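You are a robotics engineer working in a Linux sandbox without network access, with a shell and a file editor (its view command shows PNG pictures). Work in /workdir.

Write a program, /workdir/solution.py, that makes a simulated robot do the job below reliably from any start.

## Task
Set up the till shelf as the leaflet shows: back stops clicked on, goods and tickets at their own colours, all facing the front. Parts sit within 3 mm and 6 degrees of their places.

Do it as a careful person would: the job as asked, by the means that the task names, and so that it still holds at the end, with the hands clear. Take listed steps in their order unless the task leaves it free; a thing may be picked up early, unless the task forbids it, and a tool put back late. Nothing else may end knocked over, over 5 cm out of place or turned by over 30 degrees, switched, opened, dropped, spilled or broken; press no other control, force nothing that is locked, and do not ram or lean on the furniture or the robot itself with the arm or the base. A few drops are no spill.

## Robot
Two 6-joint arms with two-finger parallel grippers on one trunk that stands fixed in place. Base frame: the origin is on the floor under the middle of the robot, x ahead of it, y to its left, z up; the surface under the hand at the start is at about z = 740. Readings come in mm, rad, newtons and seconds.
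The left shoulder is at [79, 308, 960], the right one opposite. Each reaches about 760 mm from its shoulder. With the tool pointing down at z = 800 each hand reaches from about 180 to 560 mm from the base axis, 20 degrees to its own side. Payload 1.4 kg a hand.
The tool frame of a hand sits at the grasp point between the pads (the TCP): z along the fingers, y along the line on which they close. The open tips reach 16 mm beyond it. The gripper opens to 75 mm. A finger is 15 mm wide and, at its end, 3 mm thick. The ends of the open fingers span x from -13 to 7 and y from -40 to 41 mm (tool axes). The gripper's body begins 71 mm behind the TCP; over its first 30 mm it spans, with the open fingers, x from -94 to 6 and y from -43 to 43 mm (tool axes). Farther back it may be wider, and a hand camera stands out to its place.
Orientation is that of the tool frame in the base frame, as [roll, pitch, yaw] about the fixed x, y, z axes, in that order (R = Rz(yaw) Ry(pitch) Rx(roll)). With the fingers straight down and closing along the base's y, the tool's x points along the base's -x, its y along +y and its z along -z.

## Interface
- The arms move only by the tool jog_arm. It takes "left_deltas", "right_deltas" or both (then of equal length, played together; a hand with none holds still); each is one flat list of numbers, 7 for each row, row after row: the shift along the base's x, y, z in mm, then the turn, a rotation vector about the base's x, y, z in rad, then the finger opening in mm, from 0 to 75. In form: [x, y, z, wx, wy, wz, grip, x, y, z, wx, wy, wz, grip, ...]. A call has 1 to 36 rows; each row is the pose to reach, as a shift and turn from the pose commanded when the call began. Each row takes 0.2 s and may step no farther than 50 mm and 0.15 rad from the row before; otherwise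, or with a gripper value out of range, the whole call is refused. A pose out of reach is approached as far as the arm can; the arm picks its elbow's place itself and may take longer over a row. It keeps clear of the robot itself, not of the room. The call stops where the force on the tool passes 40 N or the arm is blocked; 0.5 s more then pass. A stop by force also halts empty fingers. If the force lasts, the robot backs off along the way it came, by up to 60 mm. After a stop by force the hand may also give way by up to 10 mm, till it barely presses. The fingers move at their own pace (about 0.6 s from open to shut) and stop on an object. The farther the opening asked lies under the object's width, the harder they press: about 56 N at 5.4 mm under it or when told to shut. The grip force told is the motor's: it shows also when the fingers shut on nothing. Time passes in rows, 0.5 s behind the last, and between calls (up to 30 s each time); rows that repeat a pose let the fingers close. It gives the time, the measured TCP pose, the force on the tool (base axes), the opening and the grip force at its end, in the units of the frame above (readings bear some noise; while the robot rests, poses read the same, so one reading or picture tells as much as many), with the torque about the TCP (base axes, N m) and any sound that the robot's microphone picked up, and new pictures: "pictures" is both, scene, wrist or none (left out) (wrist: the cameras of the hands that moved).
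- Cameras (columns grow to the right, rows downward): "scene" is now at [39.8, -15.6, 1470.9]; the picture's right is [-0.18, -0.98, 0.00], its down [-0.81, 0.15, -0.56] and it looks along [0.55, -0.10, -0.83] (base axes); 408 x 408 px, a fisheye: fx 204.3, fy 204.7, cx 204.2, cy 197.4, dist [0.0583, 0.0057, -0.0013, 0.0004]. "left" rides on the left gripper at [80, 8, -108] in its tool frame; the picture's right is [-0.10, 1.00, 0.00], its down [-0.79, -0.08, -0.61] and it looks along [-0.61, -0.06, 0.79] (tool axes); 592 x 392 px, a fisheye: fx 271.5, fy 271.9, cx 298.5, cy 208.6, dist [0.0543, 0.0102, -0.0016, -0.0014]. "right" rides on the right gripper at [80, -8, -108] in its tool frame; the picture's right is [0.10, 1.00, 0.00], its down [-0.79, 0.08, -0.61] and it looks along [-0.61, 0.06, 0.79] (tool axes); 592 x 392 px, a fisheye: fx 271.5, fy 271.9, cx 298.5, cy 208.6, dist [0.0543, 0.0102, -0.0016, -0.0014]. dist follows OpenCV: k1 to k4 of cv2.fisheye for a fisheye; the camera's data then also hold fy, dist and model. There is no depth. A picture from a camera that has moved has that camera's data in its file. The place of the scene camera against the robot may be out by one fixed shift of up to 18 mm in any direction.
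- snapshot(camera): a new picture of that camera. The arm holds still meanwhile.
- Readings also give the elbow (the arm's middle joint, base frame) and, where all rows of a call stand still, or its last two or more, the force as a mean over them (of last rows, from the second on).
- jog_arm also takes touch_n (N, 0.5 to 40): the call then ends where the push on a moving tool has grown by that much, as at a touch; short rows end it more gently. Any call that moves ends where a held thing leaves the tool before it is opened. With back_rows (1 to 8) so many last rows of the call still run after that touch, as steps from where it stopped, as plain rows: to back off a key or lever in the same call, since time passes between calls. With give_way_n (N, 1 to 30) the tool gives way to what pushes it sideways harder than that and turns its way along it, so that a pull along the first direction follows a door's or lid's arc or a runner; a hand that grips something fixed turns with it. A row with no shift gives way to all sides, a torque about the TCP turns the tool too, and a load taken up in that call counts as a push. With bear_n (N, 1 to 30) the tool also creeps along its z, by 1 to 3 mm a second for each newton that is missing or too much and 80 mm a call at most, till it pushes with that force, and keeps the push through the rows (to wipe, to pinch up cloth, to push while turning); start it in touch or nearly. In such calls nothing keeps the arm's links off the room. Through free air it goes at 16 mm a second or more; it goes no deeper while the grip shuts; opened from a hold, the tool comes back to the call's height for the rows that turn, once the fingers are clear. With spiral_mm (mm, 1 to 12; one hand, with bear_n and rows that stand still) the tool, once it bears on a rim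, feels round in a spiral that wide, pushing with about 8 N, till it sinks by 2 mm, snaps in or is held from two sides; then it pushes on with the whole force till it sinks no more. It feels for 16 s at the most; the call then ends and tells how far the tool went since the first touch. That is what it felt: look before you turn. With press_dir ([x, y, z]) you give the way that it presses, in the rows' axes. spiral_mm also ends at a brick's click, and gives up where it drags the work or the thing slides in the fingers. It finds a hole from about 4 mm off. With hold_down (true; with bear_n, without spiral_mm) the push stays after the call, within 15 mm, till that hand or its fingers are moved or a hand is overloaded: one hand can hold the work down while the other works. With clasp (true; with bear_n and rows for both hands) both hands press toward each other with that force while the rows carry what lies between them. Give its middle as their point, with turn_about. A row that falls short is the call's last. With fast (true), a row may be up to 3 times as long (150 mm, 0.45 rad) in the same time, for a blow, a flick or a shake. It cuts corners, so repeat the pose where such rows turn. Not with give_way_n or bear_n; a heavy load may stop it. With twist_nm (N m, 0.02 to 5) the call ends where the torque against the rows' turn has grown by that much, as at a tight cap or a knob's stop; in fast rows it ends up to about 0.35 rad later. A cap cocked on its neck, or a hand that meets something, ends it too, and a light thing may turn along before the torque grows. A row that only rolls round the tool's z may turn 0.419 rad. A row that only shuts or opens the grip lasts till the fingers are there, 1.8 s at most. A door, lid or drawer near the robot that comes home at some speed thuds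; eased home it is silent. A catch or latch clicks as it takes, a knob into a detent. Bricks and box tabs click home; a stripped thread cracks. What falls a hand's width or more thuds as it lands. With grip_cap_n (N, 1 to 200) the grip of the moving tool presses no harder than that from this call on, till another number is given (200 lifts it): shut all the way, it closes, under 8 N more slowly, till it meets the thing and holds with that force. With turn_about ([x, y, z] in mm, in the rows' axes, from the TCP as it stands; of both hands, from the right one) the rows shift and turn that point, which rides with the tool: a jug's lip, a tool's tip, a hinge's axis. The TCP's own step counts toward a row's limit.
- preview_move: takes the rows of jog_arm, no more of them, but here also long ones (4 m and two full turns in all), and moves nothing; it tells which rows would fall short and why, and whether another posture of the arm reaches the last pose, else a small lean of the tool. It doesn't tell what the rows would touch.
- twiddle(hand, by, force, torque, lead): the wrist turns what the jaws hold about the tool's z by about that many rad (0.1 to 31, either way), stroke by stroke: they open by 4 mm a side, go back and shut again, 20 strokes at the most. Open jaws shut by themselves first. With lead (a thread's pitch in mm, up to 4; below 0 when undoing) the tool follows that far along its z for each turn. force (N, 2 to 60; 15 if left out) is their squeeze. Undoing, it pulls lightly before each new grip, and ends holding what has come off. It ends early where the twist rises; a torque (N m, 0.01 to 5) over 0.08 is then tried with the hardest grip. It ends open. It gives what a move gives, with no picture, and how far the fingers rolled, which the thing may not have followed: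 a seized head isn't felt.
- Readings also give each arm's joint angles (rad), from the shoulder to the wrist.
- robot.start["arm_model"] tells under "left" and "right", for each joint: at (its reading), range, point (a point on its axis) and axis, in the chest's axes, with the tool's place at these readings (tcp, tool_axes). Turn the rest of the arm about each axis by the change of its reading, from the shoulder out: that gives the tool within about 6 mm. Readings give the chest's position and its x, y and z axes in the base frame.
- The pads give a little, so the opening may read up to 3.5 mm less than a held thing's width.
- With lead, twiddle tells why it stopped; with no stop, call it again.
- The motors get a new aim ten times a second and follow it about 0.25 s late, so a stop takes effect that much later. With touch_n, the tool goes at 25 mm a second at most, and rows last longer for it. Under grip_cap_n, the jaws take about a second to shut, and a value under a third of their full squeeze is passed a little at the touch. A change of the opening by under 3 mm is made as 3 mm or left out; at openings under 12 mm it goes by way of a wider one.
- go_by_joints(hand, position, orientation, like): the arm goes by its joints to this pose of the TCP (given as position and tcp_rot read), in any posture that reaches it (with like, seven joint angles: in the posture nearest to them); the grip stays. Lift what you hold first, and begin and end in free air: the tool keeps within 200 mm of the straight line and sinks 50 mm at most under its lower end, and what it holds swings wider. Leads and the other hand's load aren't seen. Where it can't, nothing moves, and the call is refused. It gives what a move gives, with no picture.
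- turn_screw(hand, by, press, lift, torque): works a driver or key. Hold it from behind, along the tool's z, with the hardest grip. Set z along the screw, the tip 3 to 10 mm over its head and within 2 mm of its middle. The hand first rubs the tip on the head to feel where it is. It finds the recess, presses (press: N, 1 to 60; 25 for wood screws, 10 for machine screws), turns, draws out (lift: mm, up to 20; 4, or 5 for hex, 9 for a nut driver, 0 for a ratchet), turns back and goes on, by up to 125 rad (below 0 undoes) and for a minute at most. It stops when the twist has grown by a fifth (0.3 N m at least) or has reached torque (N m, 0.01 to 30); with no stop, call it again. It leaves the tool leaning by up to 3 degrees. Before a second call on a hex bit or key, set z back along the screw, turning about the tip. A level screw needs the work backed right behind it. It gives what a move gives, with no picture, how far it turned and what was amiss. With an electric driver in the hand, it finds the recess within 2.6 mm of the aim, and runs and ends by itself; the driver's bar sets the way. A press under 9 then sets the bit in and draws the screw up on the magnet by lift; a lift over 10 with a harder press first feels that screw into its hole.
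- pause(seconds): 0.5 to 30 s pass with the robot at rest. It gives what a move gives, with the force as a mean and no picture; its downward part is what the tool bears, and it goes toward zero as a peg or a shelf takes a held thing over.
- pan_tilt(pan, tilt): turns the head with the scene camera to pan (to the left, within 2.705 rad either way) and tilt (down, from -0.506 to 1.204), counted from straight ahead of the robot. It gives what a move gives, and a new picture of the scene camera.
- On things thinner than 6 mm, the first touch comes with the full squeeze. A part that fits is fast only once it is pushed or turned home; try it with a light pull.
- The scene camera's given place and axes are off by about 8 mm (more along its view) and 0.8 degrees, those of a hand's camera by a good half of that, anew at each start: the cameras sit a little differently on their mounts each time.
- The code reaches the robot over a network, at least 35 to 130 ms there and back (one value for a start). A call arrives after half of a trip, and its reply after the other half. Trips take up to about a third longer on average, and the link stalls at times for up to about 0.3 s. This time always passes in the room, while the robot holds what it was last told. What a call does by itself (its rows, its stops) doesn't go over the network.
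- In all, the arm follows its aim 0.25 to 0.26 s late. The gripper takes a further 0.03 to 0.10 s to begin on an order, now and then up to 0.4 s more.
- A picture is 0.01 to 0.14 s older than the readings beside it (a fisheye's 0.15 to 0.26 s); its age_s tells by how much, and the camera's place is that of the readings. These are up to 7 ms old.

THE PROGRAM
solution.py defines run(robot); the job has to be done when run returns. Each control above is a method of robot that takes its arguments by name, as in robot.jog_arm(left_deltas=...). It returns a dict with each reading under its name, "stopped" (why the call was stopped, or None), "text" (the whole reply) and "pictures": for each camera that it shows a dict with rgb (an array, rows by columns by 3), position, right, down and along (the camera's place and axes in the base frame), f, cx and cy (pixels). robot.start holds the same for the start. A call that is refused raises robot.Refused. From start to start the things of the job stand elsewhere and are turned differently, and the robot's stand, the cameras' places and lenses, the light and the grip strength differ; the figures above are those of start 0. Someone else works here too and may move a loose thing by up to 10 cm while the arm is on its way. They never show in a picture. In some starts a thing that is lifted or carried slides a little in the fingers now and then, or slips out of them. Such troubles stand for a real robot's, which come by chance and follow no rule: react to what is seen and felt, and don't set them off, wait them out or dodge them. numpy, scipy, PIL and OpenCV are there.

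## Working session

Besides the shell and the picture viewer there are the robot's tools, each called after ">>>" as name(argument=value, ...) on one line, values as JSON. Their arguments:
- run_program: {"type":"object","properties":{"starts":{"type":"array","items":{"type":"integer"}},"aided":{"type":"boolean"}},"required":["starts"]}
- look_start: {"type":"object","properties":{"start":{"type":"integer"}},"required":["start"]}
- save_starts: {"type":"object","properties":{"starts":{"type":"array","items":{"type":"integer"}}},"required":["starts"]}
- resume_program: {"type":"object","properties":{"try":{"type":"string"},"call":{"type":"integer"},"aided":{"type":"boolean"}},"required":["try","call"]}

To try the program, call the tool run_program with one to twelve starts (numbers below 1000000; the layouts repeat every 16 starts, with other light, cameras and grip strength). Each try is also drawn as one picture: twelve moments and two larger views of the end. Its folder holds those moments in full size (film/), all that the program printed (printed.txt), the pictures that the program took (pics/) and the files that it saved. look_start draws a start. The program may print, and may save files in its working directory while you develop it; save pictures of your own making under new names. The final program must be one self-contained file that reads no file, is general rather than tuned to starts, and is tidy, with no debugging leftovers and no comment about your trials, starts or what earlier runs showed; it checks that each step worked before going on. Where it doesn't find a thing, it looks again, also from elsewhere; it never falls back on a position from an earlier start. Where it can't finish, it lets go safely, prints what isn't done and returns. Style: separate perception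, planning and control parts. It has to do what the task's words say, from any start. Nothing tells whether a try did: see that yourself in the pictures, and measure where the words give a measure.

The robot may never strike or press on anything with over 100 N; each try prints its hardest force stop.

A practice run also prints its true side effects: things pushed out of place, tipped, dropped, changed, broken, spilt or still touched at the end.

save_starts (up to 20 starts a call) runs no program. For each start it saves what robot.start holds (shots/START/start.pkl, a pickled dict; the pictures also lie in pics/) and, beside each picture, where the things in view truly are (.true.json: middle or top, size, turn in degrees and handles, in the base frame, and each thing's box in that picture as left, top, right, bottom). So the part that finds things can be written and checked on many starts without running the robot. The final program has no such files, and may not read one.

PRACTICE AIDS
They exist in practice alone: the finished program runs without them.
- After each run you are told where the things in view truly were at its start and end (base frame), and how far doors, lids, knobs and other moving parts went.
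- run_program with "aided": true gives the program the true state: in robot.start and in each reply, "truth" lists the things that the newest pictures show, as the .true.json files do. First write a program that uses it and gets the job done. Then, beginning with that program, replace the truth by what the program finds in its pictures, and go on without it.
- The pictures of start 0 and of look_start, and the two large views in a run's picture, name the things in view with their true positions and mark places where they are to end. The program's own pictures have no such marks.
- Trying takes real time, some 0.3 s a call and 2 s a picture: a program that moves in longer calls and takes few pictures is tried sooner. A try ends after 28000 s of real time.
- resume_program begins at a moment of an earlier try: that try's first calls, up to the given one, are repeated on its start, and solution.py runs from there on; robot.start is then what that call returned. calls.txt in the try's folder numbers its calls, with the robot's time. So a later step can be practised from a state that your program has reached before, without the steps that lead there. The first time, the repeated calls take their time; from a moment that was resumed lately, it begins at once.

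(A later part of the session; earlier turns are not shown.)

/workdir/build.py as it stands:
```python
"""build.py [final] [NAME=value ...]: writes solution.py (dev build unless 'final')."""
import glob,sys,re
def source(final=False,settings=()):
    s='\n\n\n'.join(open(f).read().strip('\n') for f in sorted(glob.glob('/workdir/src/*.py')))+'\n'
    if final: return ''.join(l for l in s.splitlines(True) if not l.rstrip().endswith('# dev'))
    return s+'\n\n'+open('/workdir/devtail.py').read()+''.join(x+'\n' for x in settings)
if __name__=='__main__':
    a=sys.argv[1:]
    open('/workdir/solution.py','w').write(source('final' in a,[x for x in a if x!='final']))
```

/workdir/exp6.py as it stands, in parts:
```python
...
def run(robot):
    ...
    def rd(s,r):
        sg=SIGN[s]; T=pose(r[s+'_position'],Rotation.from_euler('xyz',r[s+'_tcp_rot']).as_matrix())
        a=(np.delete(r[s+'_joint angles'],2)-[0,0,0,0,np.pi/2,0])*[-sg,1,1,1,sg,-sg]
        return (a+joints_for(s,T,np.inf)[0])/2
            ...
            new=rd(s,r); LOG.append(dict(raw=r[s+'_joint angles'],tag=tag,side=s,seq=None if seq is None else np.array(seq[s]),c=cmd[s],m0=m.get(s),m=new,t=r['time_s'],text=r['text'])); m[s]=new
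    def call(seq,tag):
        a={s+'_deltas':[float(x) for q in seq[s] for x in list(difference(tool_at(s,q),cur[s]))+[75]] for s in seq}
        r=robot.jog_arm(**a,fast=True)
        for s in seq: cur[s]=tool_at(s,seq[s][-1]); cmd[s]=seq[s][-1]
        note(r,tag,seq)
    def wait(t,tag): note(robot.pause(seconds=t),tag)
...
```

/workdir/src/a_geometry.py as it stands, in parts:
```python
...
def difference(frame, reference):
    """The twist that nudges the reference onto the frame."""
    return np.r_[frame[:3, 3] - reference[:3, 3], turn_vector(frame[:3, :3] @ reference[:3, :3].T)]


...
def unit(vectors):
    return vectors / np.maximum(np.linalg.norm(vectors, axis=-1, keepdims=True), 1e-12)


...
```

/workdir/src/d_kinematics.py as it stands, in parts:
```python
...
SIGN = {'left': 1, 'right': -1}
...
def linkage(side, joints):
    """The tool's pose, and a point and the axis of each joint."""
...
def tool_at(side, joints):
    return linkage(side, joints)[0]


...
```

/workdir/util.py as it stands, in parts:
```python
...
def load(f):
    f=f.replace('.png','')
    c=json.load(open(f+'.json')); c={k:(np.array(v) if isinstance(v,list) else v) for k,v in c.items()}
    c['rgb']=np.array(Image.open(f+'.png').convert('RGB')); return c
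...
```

```bash
cd /workdir && cat > tmp/t24.py <<'E'
import sys; sys.path.insert(0,'/workdir')
from dev import *
I=lambda v:np.rint(np.array(v)*1000).astype(int)
L=pickle.load(open('runs/014_start0/log.pkl','rb'))
for s in SIGN:
    E=[e for e in L if e['side']==s]; out=''; last=None
    for a,e in zip(E,E[1:]):
        t=e['tag'][0]; d=I(np.array(e['raw'])-a['raw'])[[1,3,4]]
        if t!=last and t!='rest': out+='\n'+t+':'
        last=t
        if t=='pulse': out+=' %s>%s'%(','.join(map(str,I(e['seq'][0]-e['m0'])[1:4])),','.join(map(str,d)))+' |'
        else: out+=(' r' if t=='rest' else '')+' '+','.join(map(str,d))+('(%d)'%I(e['c']-e['m'])[int(t[1])-1] if t[0]=='J' else '')
    print(s,out)
print(L[-1]['text'])
print(pickle.load(open('shots/0/start.pkl','rb'))['arm_model']['left'])
E
python tmp/t24.py | cut -c1-900
```

```text
left  r -2,0,2
wait: 0,0,0
J4: 0,0,0(9) 0,-2,1(18) 0,0,4(23) 0,2,17(16) 0,-2,13(14) 0,0,8(15) 0,2,11(13) 0,-2,19(6) r 0,0,0
J4: 0,-2,0(-10) 0,0,-2(-19) 0,0,-14(-14) 0,2,-1(-23) 0,-2,-13(-20) 0,0,-12(-19) 0,-12,-2(-28) 0,5,-24(-14) r 0,4,-2
J2: 0,-2,0(6) 0,4,-2(16) 0,0,0(25) 2,0,0(34) 19,3,-1(24) 13,0,0(23) 3,0,-2(30) 7,0,0(32) r 0,-2,2
J2: -2,0,0(-13) 2,-1,1(-24) -2,-2,2(-33) -7,0,0(-36) -5,-2,0(-41) -10,0,2(-40) -7,2,-2(-43) -16,-4,2(-37) r -2,2,-2
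J3: -2,0,0(4) 2,2,0(9) 0,5,2(12) 0,7,-2(14) 0,23,2(-2) 2,0,0(6) 0,0,0(13) 0,15,2(8) r 0,0,0
J3: 0,-3,0(-11) -2,-7,-2(-9) 0,-3,0(-14) -2,-23,2(1) 0,-2,0(-7) 0,-7,0(-6) -1,-10,-2(-6) 1,-4,2(-10) r 0,-2,0
pulse: 48,-3,-37>18,-5,-9 | -56,-3,35>-5,-7,19 | 44,-3,-1>14,0,0 | -56,-3,-1>-2,-7,-2 | -4,-3,-31>2,-3,0 | -4,-3,29>-2,3,13 | 48,-3,-37>21,-5,-2 | -56,-3,35>0,-11,24 | 44,-3,-1>17,6,-8 | -56,-3,-1>-12,0,0 | -4,-3,-31>0,1,-14 | -4,-3,29>-3,-1,7 | 48,-3,-37>19,-9,-16 | -56,-3,35>-2,-2,24 | 44,-3,-1>37,-22,2 | -56,-3,-1>-2,-20,2 | -4,-3,-31>0,-17,-4 | -4,-3,29>-4,-16,21 |
right  r -2,0,0
wait: 0,0,0
J4: 0,2,0(6) 0,0,0(16) 0,-2,7(20) -1,4,3(28) 0,0,14(24) 0,5,6(28) 0,0,12(26) 1,-5,24(12) r 0,2,0
J4: 0,0,0(-12) 0,0,0(-19) 2,-4,-3(-27) -3,5,-23(-14) 1,-3,-3(-21) -1,2,-16(-15) 1,-4,0(-26) -1,5,-18(-17) r 1,-1,-5
J2: -1,0,0(7) 1,0,0(16) 0,0,0(26) 2,1,0(33) 19,-5,2(24) 0,5,-2(34) 11,-1,0(34) 12,-2,2(33) r 0,2,-2
J2: 0,0,2(-13) 0,-2,0(-23) -2,2,-2(-32) 0,-2,2(-41) -7,0,0(-44) -5,-4,0(-49) -10,2,0(-49) -13,-2,0(-46) r 2,0,0
J3: 0,0,0(4) -2,4,-2(8) 0,0,0(15) -1,16,0(8) 0,0,0(16) 0,8,0(16) 0,2,-2(22) 0,16,0(15) r -2,0,0
J3: 2,-4,2(-7) 0,0,0(-14) 1,-19,2(-4) 2,-5,0(-7) -2,0,0(-14) 0,-2,0(-19) 2,-24,2(-8) 0,0,-2(-15) r 0,1,0
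pulse: 48,-3,-37>26,-1,-11 | -56,-3,35>-28,5,7 | 44,-3,-1>25,-14,4 | -56,-3,-1>-2,-9,3 | -4,-3,-31>0,4,-7 | -4,-3,29>2,-6,9 | 48,-3,-37>31,-22,0 | -56,-3,35>0,-26,33 | 44,-3,-1>14,-4,4 | -56,-3,-1>-1,-7,3 | -4,-3,-31>3,-26,4 | -4,-3,29>5,-25,17 | 48,-3,-37>26,-3,-8 | -56,-3,35>-14,9,17 | 44,-3,-1>20,-16,5 | -56,-3,-1>-2,-24,9 | -4,-3,-31>-2,-4,-4 | -4,-3,29>2,-3,11 |
time_s: 75.4
left_position: [610.7, 415.2, 956.8]
left_tcp_rot: [3.124, 0.585, -2.953]
left_contact_force: [-2.0, -0.3, -0.1]
left_wrist_torque: [-0.07, -0.02, 0.02]
left_opening: 75.0
left_gripper_force: 0.1
left_joint angles: [-0.202, 0.853, 0.0, 0.766, 0.937, 1.58, -0.01]
left_elbow: [274.9, 343.9, 1133.0]
right_position: [640.3, -421.2, 968.0]
right_tcp_rot: [3.126, 0.669, 2.911]
right_contact_force: [1.7, 0.2, 1.1]
right_wrist_torque: [-0.02, 0.0, 0.0]
right_opening: 75.0
right_gripper_force: 0.2
right_joint angles: [-0.208, 0.967, 0.0, 0.545, 0.96, 1.571, 0.017]
right_elbow: [292.1, -349.0, 1109.8]
left joints allow a turn about the tool's z of: [2.094, -2.094]
right joints allow a turn about the tool's z of: [2.094, -2.094]
chest position: [-0.0, 0.0, 959.9]
chest axes: [[1.0, 0.0, 0.0], [0.0, 1.0, 0.0], [0.0, 0.0, 1.0]]
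head pan, tilt: [-0.18, 0.974]
{'at': [-0.38903, 0.12078, 0.0, 1.78128, 1.2603, 1.58808, -0.37751], 'range': [[-2.58309, 3.01942], [-1.53589, 2.05949], [0.0, 0.0], [0.03491, 3.05433], [-1.53589, 1.53589], [0.03491, 3.10669], [-2.05949, 2.05949]], 'point': [[60.0, 300.0, -40.9], [78.5, 307.6, 0.0], [78.5, 307.6, 0.0], [108.0, 319.6, 262.1], [340.4, 414.9, 239.1], [375.5, 429.3, 164.3], [338.0, 414.6, 129.9]], 'axis': [[0.0, 0.0, -1.0], [-0.3793, 0.9253, 0.0], [0.0, 0.0, 0.0], [-0.3793, 0.9253, 0.0], [-0.3793, 0.9253, 0.0], [0.9251, 0.3793, -0.0207], [0.0256, -0.0081, 0.9996]], 'slides': [False, False, False, False, False, False, False], 'tcp': [290.7, 415.2, 0.0], 'tool_axes': [[-0.9996, -0.0116, 0.0255], [-0.0114, 0.9999, 0.0084], [-0.0256, 0.0081, -0.9996]]}
```

```bash
cd /workdir && cat > tmp/t25.py <<'E'
import sys; sys.path.insert(0,'/workdir')
from dev import *
I=lambda v:np.rint(np.array(v)*1000).astype(int)
L=pickle.load(open('runs/014_start0/log.pkl','rb'))
for s in SIGN:
    sg=SIGN[s]; E=[e for e in L if e['side']==s]
    for e in E[::12]+E[-9::2]:
        a=(np.delete(e['raw'],2)-[0,0,0,0,np.pi/2,0])*[-sg,1,1,1,sg,-sg]
        print(s,e['tag'][0],'q3 %.3f'%a[2],'IK-raw',I(2*(e['m']-a)),'lead',I(e['c']-e['m']))
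E
python tmp/t25.py
```

```text
left wait q3 0.899 IK-raw [ 1 -1  2 -1 -1  1] lead [  1  15   0 -21  -7 -10]
left J4 q3 0.895 IK-raw [ 1 -1  3 -1 -1  1] lead [  1  -3  -3 -10   0   0]
left J2 q3 0.894 IK-raw [ 0  0  1 -1  0  2] lead [ 0 34 -6  1 -1 -1]
left J2 q3 0.892 IK-raw [-1 -1  2 -1 -1  1] lead [  0 -43   0  -4   1  -1]
left J3 q3 0.939 IK-raw [ 0 -1  3 -2 -1  2] lead [  0  -3 -11   0   0   0]
left pulse q3 0.862 IK-raw [ 0  1 -1  2  1  1] lead [  1 -18   4   0  -1   0]
left pulse q3 0.799 IK-raw [ 1 -1  1 -1  0 -1] lead [ -1 -17  16  -2   0  -1]
left pulse q3 0.852 IK-raw [ 1  1 -3  2 -1  2] lead [ 0 -7 -2 -2  0  0]
left pulse q3 0.852 IK-raw [ 0 -1  3 -3 -1  1] lead [ 0 -1 -4  3  0  0]
left pulse q3 0.841 IK-raw [-1  1 -2  2 -1  1] lead [ -2 -18  -1 -14   2  -1]
left pulse q3 0.799 IK-raw [ 1 -1  1 -1  0 -1] lead [ -1 -17  16  -2   0  -1]
left pulse q3 0.766 IK-raw [ 0  0  1 -1  1  1] lead [  0   0  11 -12   0   1]
right wait q3 0.724 IK-raw [ 0  1 -1  1 -1  1] lead [  4  15  -3 -14  -1 -17]
right J4 q3 0.730 IK-raw [ 0  1 -1  1  2  1] lead [  0  -4  -2 -12   0   0]
right J2 q3 0.731 IK-raw [ 0  2 -3  2  0  2] lead [ 0 33 -4  0  0  0]
right J2 q3 0.726 IK-raw [ 0  0 -1  0  1  1] lead [  0 -49  -2  -1   1   0]
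right J3 q3 0.766 IK-raw [ 0  1 -1  1  1  1] lead [ 0 -6 -7 -3  0  0]
right pulse q3 0.698 IK-raw [ 0  1 -1  0  1  0] lead [  0 -20   9  -6   0   0]
right pulse q3 0.552 IK-raw [ 0  0 -1  1  0  1] lead [  0 -18  22 -10   0   0]
right pulse q3 0.637 IK-raw [ 1 -2  1 -1 -1  1] lead [  0 -17   1  -2   0   0]
right pulse q3 0.586 IK-raw [0 1 0 0 1 1] lead [ 0 -9 22 -9 -1  1]
right pulse q3 0.592 IK-raw [ 1  4 -6  4 -3  2] lead [  0  -8  -8 -11   2  -1]
right pulse q3 0.552 IK-raw [ 0  0 -1  1  0  1] lead [  0 -18  22 -10   0   0]
right pulse q3 0.545 IK-raw [ 0 -3  7 -4  2  1] lead [ 0 -5 -1 -3  0  0]
```

```bash
cd /workdir && cat > exp7.py <<'E'
def run(robot):
    s='left'; E=np.eye(6)/1000; q0=np.array([0,.78,.9,.85,0,0]); T0=tool_at(s,q0); out=open('log.txt','w')
    def sync():
        r=robot.go_by_joints(hand=s,position=list(T0[:3,3]),orientation=list(Rotation.from_matrix(T0[:3,:3]).as_euler('xyz'))); print('sync',r['time_s'],r['left_position'],file=out)
    P=linkage(s,q0)[1]; u=unit(P[3]-P[1])
    def call(seq,**o):
        r=robot.jog_arm(left_deltas=[float(x) for q in seq for x in list(difference(tool_at(s,q),T0))+[75]],**o)
    def probe(tag,lo=28,step=.3):
        r=robot.preview_move(left_deltas=[float(x) for i in range(36) for x in list(u*(lo+step*i))+[0,0,0,75]])
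        print(tag,r['text'][:420].replace('\n',' / '),file=out,flush=True)
    sync(); probe('coarse',20,1.0); probe('synced')
    for i in range(6): call([q0+48*E[1]]*2+[q0],fast=True)
    probe('J2+ fast'); sync(); probe('synced')
    for i in range(6): call([q0-56*E[1]]*2+[q0],fast=True)
    probe('J2- fast'); sync()
    for i in range(6): call([q0+48*E[1]]*2+[q0])
    probe('J2+ plain'); sync()
    for i in range(6): call([q0+48*E[1]]*2+[q0,q0],fast=True)
    probe('J2+ fast repeat'); sync()
    for i in range(6): call([q0+30*E[3]]*2+[q0],fast=True)
    probe('J4+ fast')
E
cat src/a_geometry.py src/d_kinematics.py exp7.py > solution.py
```

```text
(no output)
```

>>> run_program(starts=[0])

```text
start 0: the program ran to its end; ended at 44 s after 43 calls; force stops 0; side effects: none; picture: runs/015_start0/film.png
truly, at the start (base frame, mm): shelf divider middle [540.0, 153.0, 775.0], turned -90.0 degrees; shelf divider middle [540.0, 107.0, 775.0], turned -90.0 degrees; bubble mix bottle middle [539.0, -269.0, 801.0], turned -85.0 degrees; bubble mix bottle middle [639.0, -370.0, 801.0], turned -102.0 degrees; pink price ticket middle [585.0, 225.0, 769.0], turned -90.0 degrees; cotton bud box middle [637.0, -256.0, 799.0], turned -115.0 degrees; cotton bud box middle [435.0, -390.0, 799.0], turned -98.0 degrees; blue price ticket middle [465.0, 225.0, 769.0], turned -90.0 degrees; hand gel bottle middle [465.0, -243.0, 803.0], turned -109.0 degrees; hand gel bottle middle [540.0, -378.0, 803.0], turned -106.0 degrees; green price ticket middle [525.0, 225.0, 769.0], turned -90.0 degrees; back stop middle [443.0, 295.0, 774.0], turned -82.0 degrees; back stop middle [540.0, 312.0, 774.0], turned -81.0 degrees; back stop middle [727.0,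 272.0, 774.0], turned -95.0 degrees; till shelf middle [534.0, -50.0, 774.0], turned -90.0 degrees
truly, at the end (base frame, mm): shelf divider middle [540.0, 153.0, 775.0], turned -90.0 degrees; shelf divider middle [540.0, 107.0, 775.0], turned -90.0 degrees; bubble mix bottle middle [539.0, -269.0, 801.0], turned -85.0 degrees; bubble mix bottle middle [639.0, -370.0, 801.0], turned -102.0 degrees; pink price ticket middle [585.0, 225.0, 769.0], turned -90.0 degrees; cotton bud box middle [637.0, -256.0, 799.0], turned -115.0 degrees; cotton bud box middle [435.0, -390.0, 799.0], turned -98.0 degrees; blue price ticket middle [465.0, 225.0, 769.0], turned -90.0 degrees; hand gel bottle middle [465.0, -243.0, 803.0], turned -109.0 degrees; hand gel bottle middle [540.0, -378.0, 803.0], turned -106.0 degrees; green price ticket middle [525.0, 225.0, 769.0], turned -90.0 degrees; back stop middle [443.0, 295.0, 774.0], turned -82.0 degrees; back stop middle [540.0, 312.0, 774.0], turned -81.0 degrees; back stop middle [727.0, 272.0, 774.0], turned -95.0 degrees; till shelf middle [534.0, -50.0, 774.0], turned -90.0 degrees
```

```bash
cd /workdir && cat runs/015_start0/log.txt
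```

```text
sync 1.4 [608.6, 296.6, 956.9]
coarse left hand would fall short: row 12, 13, 14, 15, 16, 17, 18, 19, 20, 21, 22, 23, 24, 25, 26, 27, 28, 29, 30, 31, 32, 33, 34, 35, 36 (row 12: the arm can't take that pose from this posture; short by 3.0 mm and 0.0 rad; no clear posture reaches the last pose from here; it does with the tool turned by [0.0, -0.262, 0.0] rad about the base axes)
synced left hand would fall short: row 13, 14, 15, 16, 17, 18, 19, 20, 21, 22, 23, 24, 25, 26, 27, 28, 29, 30, 31, 32, 33, 34, 35, 36 (row 13: the arm can't take that pose from this posture; short by 4.0 mm and 0.0 rad; no clear posture reaches the last pose from here; it does with the tool turned by [0.157, -0.192, 0.105] rad about the base axes)
J2+ fast left hand would fall short: row 13, 14, 15, 16, 17, 18, 19, 20, 21, 22, 23, 24, 25, 26, 27, 28, 29, 30, 31, 32, 33, 34, 35, 36 (row 13: the arm can't take that pose from this posture; short by 3.0 mm and 0.0 rad; no clear posture reaches the last pose from here; it does with the tool turned by [0.157, -0.192, 0.105] rad about the base axes)
sync 10.0 [619.3, 298.2, 948.4]
synced left hand would fall short: row 13, 14, 15, 16, 17, 18, 19, 20, 21, 22, 23, 24, 25, 26, 27, 28, 29, 30, 31, 32, 33, 34, 35, 36 (row 13: the arm can't take that pose from this posture; short by 4.0 mm and 0.0 rad; no clear posture reaches the last pose from here; it does with the tool turned by [0.157, -0.192, 0.105] rad about the base axes)
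J2- fast left hand would fall short: row 13, 14, 15, 16, 17, 18, 19, 20, 21, 22, 23, 24, 25, 26, 27, 28, 29, 30, 31, 32, 33, 34, 35, 36 (row 13: the arm can't take that pose from this posture; short by 4.0 mm and 0.0 rad; no clear posture reaches the last pose from here; it does with the tool turned by [0.157, -0.192, 0.105] rad about the base axes)
sync 18.4 [614.9, 299.4, 966.6]
J2+ plain left hand would fall short: row 13, 14, 15, 16, 17, 18, 19, 20, 21, 22, 23, 24, 25, 26, 27, 28, 29, 30, 31, 32, 33, 34, 35, 36 (row 13: the arm can't take that pose from this posture; short by 4.0 mm and 0.0 rad; no clear posture reaches the last pose from here; it does with the tool turned by [0.157, -0.192, 0.105] rad about the base axes)
sync 26.8 [616.9, 299.7, 948.4]
J2+ fast repeat left hand would fall short: row 13, 14, 15, 16, 17, 18, 19, 20, 21, 22, 23, 24, 25, 26, 27, 28, 29, 30, 31, 32, 33, 34, 35, 36 (row 13: the arm can't take that pose from this posture; short by 4.0 mm and 0.0 rad; no clear posture reaches the last pose from here; it does with the tool turned by [0.157, -0.192, 0.105] rad about the base axes)
sync 36.3 [614.4, 299.9, 945.6]
J4+ fast left hand would fall short: row 13, 14, 15, 16, 17, 18, 19, 20, 21, 22, 23, 24, 25, 26, 27, 28, 29, 30, 31, 32, 33, 34, 35, 36 (row 13: the arm can't take that pose from this posture; short by 4.0 mm and 0.0 rad; no clear posture reaches the last pose from here; it does with the tool turned by [0.157, -0.192, 0.105] rad about the base axes)
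```

```bash
cd /workdir && python - <<'E'
s=open('exp6.py').read()
a=s.index('    q0={}')
s=s[:a].replace("def call(seq,tag):","def call(seq,tag,**o):").replace("robot.jog_arm(**a,fast=True)","robot.jog_arm(**a,**o)")+'''    q0={}
    for var in range(4):
        for s,q3 in (('left',.88),('right',.76)):
            q0[s]=np.array([0.2*SIGN[s],.78+(.9-q3)/2,q3,.85,0,0]); T=tool_at(s,q0[s])
            r=robot.go_by_joints(hand=s,position=list(T[:3,3]),orientation=list(Rotation.from_matrix(T[:3,:3]).as_euler('xyz'))); cur[s]=T; m[s]=rd(s,r); cmd[s]=q0[s]
        wait(.5,('wait',0)); call({s:[m[s]+B] for s in SIGN},('rest',0))
        for A in ((50,0,-36),(-54,0,36),(48,0,0),(-54,0,0),(0,0,-30),(0,0,30))*3:
            A=np.r_[0,A,0,0]/1000
            prof=[1,1,.3] if var<2 else [.25,.5,.75,1,.95,.7,.5,.3]
            call({s:[m[s]+B+A*p for p in prof] for s in SIGN},('pulse',var),**({'fast':True} if var%2==0 else {}))
    pickle.dump(LOG,open('log.pkl','wb'))
'''
open('exp8.py','w').write(s)
E
cat src/a_geometry.py src/d_kinematics.py exp8.py > solution.py
cat > tmp/t26.py <<'E'
import sys; sys.path.insert(0,'/workdir')
from dev import *
I=lambda v:np.rint(np.array(v)*1000).astype(int)
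L=pickle.load(open(sys.argv[1]+'/log.pkl','rb'))
for var in range(4):
  for s in SIGN:
    E=[e for e in L if e['side']==s and e['tag']==('pulse',var)]
    print(var,s[0],' | '.join(' '.join(','.join(map(str,I(e['m']-e['m0'])[1:4])) for e in E[k::6]) for k in range(6)),'J3 rms %.1f'%np.sqrt(np.mean([(e['m']-e['m0'])[2]**2 for e in E])*1e6))
E
```

```text
(no output)
```

>>> run_program(starts=[0])

```text
start 0: the program ran to its end; ended at 142 s after 88 calls; force stops 0; side effects: none; picture: runs/016_start0/film.png
truly, at the start (base frame, mm): shelf divider middle [540.0, 153.0, 775.0], turned -90.0 degrees; shelf divider middle [540.0, 107.0, 775.0], turned -90.0 degrees; bubble mix bottle middle [539.0, -269.0, 801.0], turned -85.0 degrees; bubble mix bottle middle [639.0, -370.0, 801.0], turned -102.0 degrees; pink price ticket middle [585.0, 225.0, 769.0], turned -90.0 degrees; cotton bud box middle [637.0, -256.0, 799.0], turned -115.0 degrees; cotton bud box middle [435.0, -390.0, 799.0], turned -98.0 degrees; blue price ticket middle [465.0, 225.0, 769.0], turned -90.0 degrees; hand gel bottle middle [465.0, -243.0, 803.0], turned -109.0 degrees; hand gel bottle middle [540.0, -378.0, 803.0], turned -106.0 degrees; green price ticket middle [525.0, 225.0, 769.0], turned -90.0 degrees; back stop middle [443.0, 295.0, 774.0], turned -82.0 degrees; back stop middle [540.0, 312.0, 774.0], turned -81.0 degrees; back stop middle [727.0, 272.0, 774.0], turned -95.0 degrees; till shelf middle [534.0, -50.0, 774.0], turned -90.0 degrees
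truly, at the end (base frame, mm): shelf divider middle [540.0, 153.0, 775.0], turned -90.0 degrees; shelf divider middle [540.0, 107.0, 775.0], turned -90.0 degrees; bubble mix bottle middle [539.0, -269.0, 801.0], turned -85.0 degrees; bubble mix bottle middle [639.0, -370.0, 801.0], turned -102.0 degrees; pink price ticket middle [585.0, 225.0, 769.0], turned -90.0 degrees; cotton bud box middle [637.0, -256.0, 799.0], turned -115.0 degrees; cotton bud box middle [435.0, -390.0, 799.0], turned -98.0 degrees; blue price ticket middle [465.0, 225.0, 769.0], turned -90.0 degrees; hand gel bottle middle [465.0, -243.0, 803.0], turned -109.0 degrees; hand gel bottle middle [540.0, -378.0, 803.0], turned -106.0 degrees; green price ticket middle [525.0, 225.0, 769.0], turned -90.0 degrees; back stop middle [443.0, 295.0, 774.0], turned -82.0 degrees; back stop middle [540.0, 312.0, 774.0], turned -81.0 degrees; back stop middle [727.0, 272.0, 774.0], turned -95.0 degrees; leaflet middle [843.0, -94.0, 873.0], turned -77.0 degrees
```

```bash
cd /workdir && python tmp/t26.py runs/016_start0
```

```text
0 l 19,3,-18 4,1,-25 31,-5,-5 | -30,8,2 -7,-4,21 -21,-1,8 | 4,5,3 17,0,0 13,-18,2 | -21,0,0 -21,-3,-1 0,-1,4 | -1,3,-15 1,-5,-5 1,0,-14 | -1,3,7 -2,4,3 0,2,11 J3 rms 5.5
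0 r 19,4,-17 26,0,-11 11,2,-11 | -23,-6,17 -16,0,18 -18,1,10 | 24,-6,2 4,-9,6 2,6,-3 | -7,1,-4 -17,-3,2 -21,-1,1 | 2,-3,-6 0,1,-2 -4,6,-13 | 1,-2,10 1,-9,20 2,-2,3 J3 rms 4.5
1 l 5,4,-22 0,21,-33 9,19,-25 | -20,-1,10 -15,-5,11 -42,34,2 | 9,4,-2 34,-11,0 14,2,0 | -9,-7,3 -12,-6,4 -20,1,2 | 1,-4,-2 -2,5,-7 0,5,-20 | -1,1,10 0,3,6 -1,2,5 J3 rms 11.2
1 r 28,-15,-4 17,2,-16 3,4,-29 | -1,-16,31 -32,13,10 -15,-3,13 | 21,-2,3 6,-3,1 17,-3,2 | -11,0,-1 -11,1,-1 -11,3,-2 | 2,-8,-5 -1,3,-13 0,0,-6 | 0,-1,12 0,-1,6 2,-4,6 J3 rms 6.7
2 l 4,5,-29 12,-2,-15 11,-6,-13 | -26,3,13 -23,-2,13 -28,-1,13 | 16,2,0 23,-2,1 21,-1,1 | -8,-2,1 -12,-2,0 -14,-1,-1 | 0,5,-16 -1,4,-16 0,-12,-9 | -1,1,9 0,0,10 -1,2,10 J3 rms 4.0
2 r 20,3,-20 19,-3,-9 17,1,-22 | -26,2,12 -14,-3,23 -22,1,15 | 15,-2,1 17,-12,5 15,0,0 | -33,1,0 -17,-5,1 -28,3,-4 | -3,5,-14 -2,2,-23 1,-3,-7 | 0,3,8 2,-5,8 -2,3,10 J3 rms 4.1
3 l 2,5,-24 7,13,-28 23,0,-14 | -32,7,11 -20,-5,10 -22,6,16 | 14,-1,0 27,-9,1 12,-1,1 | -18,1,-1 -16,0,1 -14,-2,1 | 1,-3,-10 0,1,-13 0,-3,-7 | -1,2,8 0,2,14 -1,0,13 J3 rms 4.7
3 r 14,-3,-22 21,-2,-20 12,3,-29 | -27,0,15 -16,-2,19 -30,-2,9 | 19,-5,4 18,-1,0 20,0,0 | -32,10,-7 -20,4,-2 -23,2,-1 | 1,-5,-14 3,-6,-6 -3,7,-15 | 1,-1,11 -2,3,11 1,0,6 J3 rms 4.0
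```

```bash
cd /workdir && cat > exp9.py <<'E'
def run(robot):
    s='left'; E=np.eye(6)/1000; q0=np.array([0,.78,.9,.85,0,0]); T0=tool_at(s,q0); out=open('log.txt','w'); cur=[T0]; rng=np.random.default_rng(0)
    def sync():
        r=robot.go_by_joints(hand=s,position=list(T0[:3,3]),orientation=list(Rotation.from_matrix(T0[:3,:3]).as_euler('xyz'))); cur[0]=T0
    P=linkage(s,q0)[1]; u=unit(P[3]-P[1])
    def call(seq,**o):
        r=robot.jog_arm(left_deltas=[float(x) for q in seq for x in list(difference(tool_at(s,q),cur[0]))+[75]],**o); cur[0]=tool_at(s,seq[-1])
    def probe(tag,lo=28,step=.2):
        call([q0])
        r=robot.preview_move(left_deltas=[float(x) for i in range(36) for x in list(u*(lo+step*i))+[0,0,0,75]])
        print(tag,r['text'][:40],file=out,flush=True)
    sync(); probe('synced')
    for k in range(3):
        for i in range(12):
            A=rng.choice([-1,0,1],6)*[15,50,30,30,25,25]/1000; q=q0+rng.normal(0,.01,6)
            call([q+A]*2+[q+.3*A],fast=True)
        probe('pulses')
    for k in range(2):
        for i in range(12): call([q0+rng.normal(0,.01,6)])
        probe('small')
E
cat src/a_geometry.py src/d_kinematics.py exp9.py > solution.py
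```

```text
(no output)
```

>>> run_program(starts=[0])

```text
start 0: the program ran to its end; ended at 72 s after 73 calls; force stops 0; side effects: none; picture: runs/017_start0/film.png
truly, at the start (base frame, mm): shelf divider middle [540.0, 153.0, 775.0], turned -90.0 degrees; shelf divider middle [540.0, 107.0, 775.0], turned -90.0 degrees; bubble mix bottle middle [539.0, -269.0, 801.0], turned -85.0 degrees; bubble mix bottle middle [639.0, -370.0, 801.0], turned -102.0 degrees; pink price ticket middle [585.0, 225.0, 769.0], turned -90.0 degrees; cotton bud box middle [637.0, -256.0, 799.0], turned -115.0 degrees; cotton bud box middle [435.0, -390.0, 799.0], turned -98.0 degrees; blue price ticket middle [465.0, 225.0, 769.0], turned -90.0 degrees; hand gel bottle middle [465.0, -243.0, 803.0], turned -109.0 degrees; hand gel bottle middle [540.0, -378.0, 803.0], turned -106.0 degrees; green price ticket middle [525.0, 225.0, 769.0], turned -90.0 degrees; back stop middle [443.0, 295.0, 774.0], turned -82.0 degrees; back stop middle [540.0, 312.0, 774.0], turned -81.0 degrees; back stop middle [727.0, 272.0, 774.0], turned -95.0 degrees; till shelf middle [534.0, -50.0, 774.0], turned -90.0 degrees
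truly, at the end (base frame, mm): shelf divider middle [540.0, 153.0, 775.0], turned -90.0 degrees; shelf divider middle [540.0, 107.0, 775.0], turned -90.0 degrees; bubble mix bottle middle [539.0, -269.0, 801.0], turned -85.0 degrees; bubble mix bottle middle [639.0, -370.0, 801.0], turned -102.0 degrees; pink price ticket middle [585.0, 225.0, 769.0], turned -90.0 degrees; cotton bud box middle [637.0, -256.0, 799.0], turned -115.0 degrees; cotton bud box middle [435.0, -390.0, 799.0], turned -98.0 degrees; blue price ticket middle [465.0, 225.0, 769.0], turned -90.0 degrees; hand gel bottle middle [465.0, -243.0, 803.0], turned -109.0 degrees; hand gel bottle middle [540.0, -378.0, 803.0], turned -106.0 degrees; green price ticket middle [525.0, 225.0, 769.0], turned -90.0 degrees; back stop middle [443.0, 295.0, 774.0], turned -82.0 degrees; back stop middle [540.0, 312.0, 774.0], turned -81.0 degrees; back stop middle [727.0, 272.0, 774.0], turned -95.0 degrees; till shelf middle [534.0, -50.0, 774.0], turned -90.0 degrees
```

```bash
cd /workdir && cat runs/017_start0/log.txt
```

```text
synced left hand would fall short: row 18, 19, 
pulses left hand would fall short: row 18, 19, 
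pulses left hand would fall short: row 16, 19, 
pulses left hand would fall short: row 18, 19, 
small left hand would fall short: row 19, 20, 
small left hand would fall short: row 18, 19, 
```

```bash
cd /workdir; wc -l src/*.py
```

```text
  173 src/a_geometry.py
   92 src/b_models.py
   81 src/b_models2.py
  169 src/c_vision.py
  209 src/c_vision2.py
   92 src/c_vision3.py
  103 src/d_kinematics.py
  201 src/e_planning.py
  238 src/f_control.py
  206 src/g_job.py
 1564 total
```

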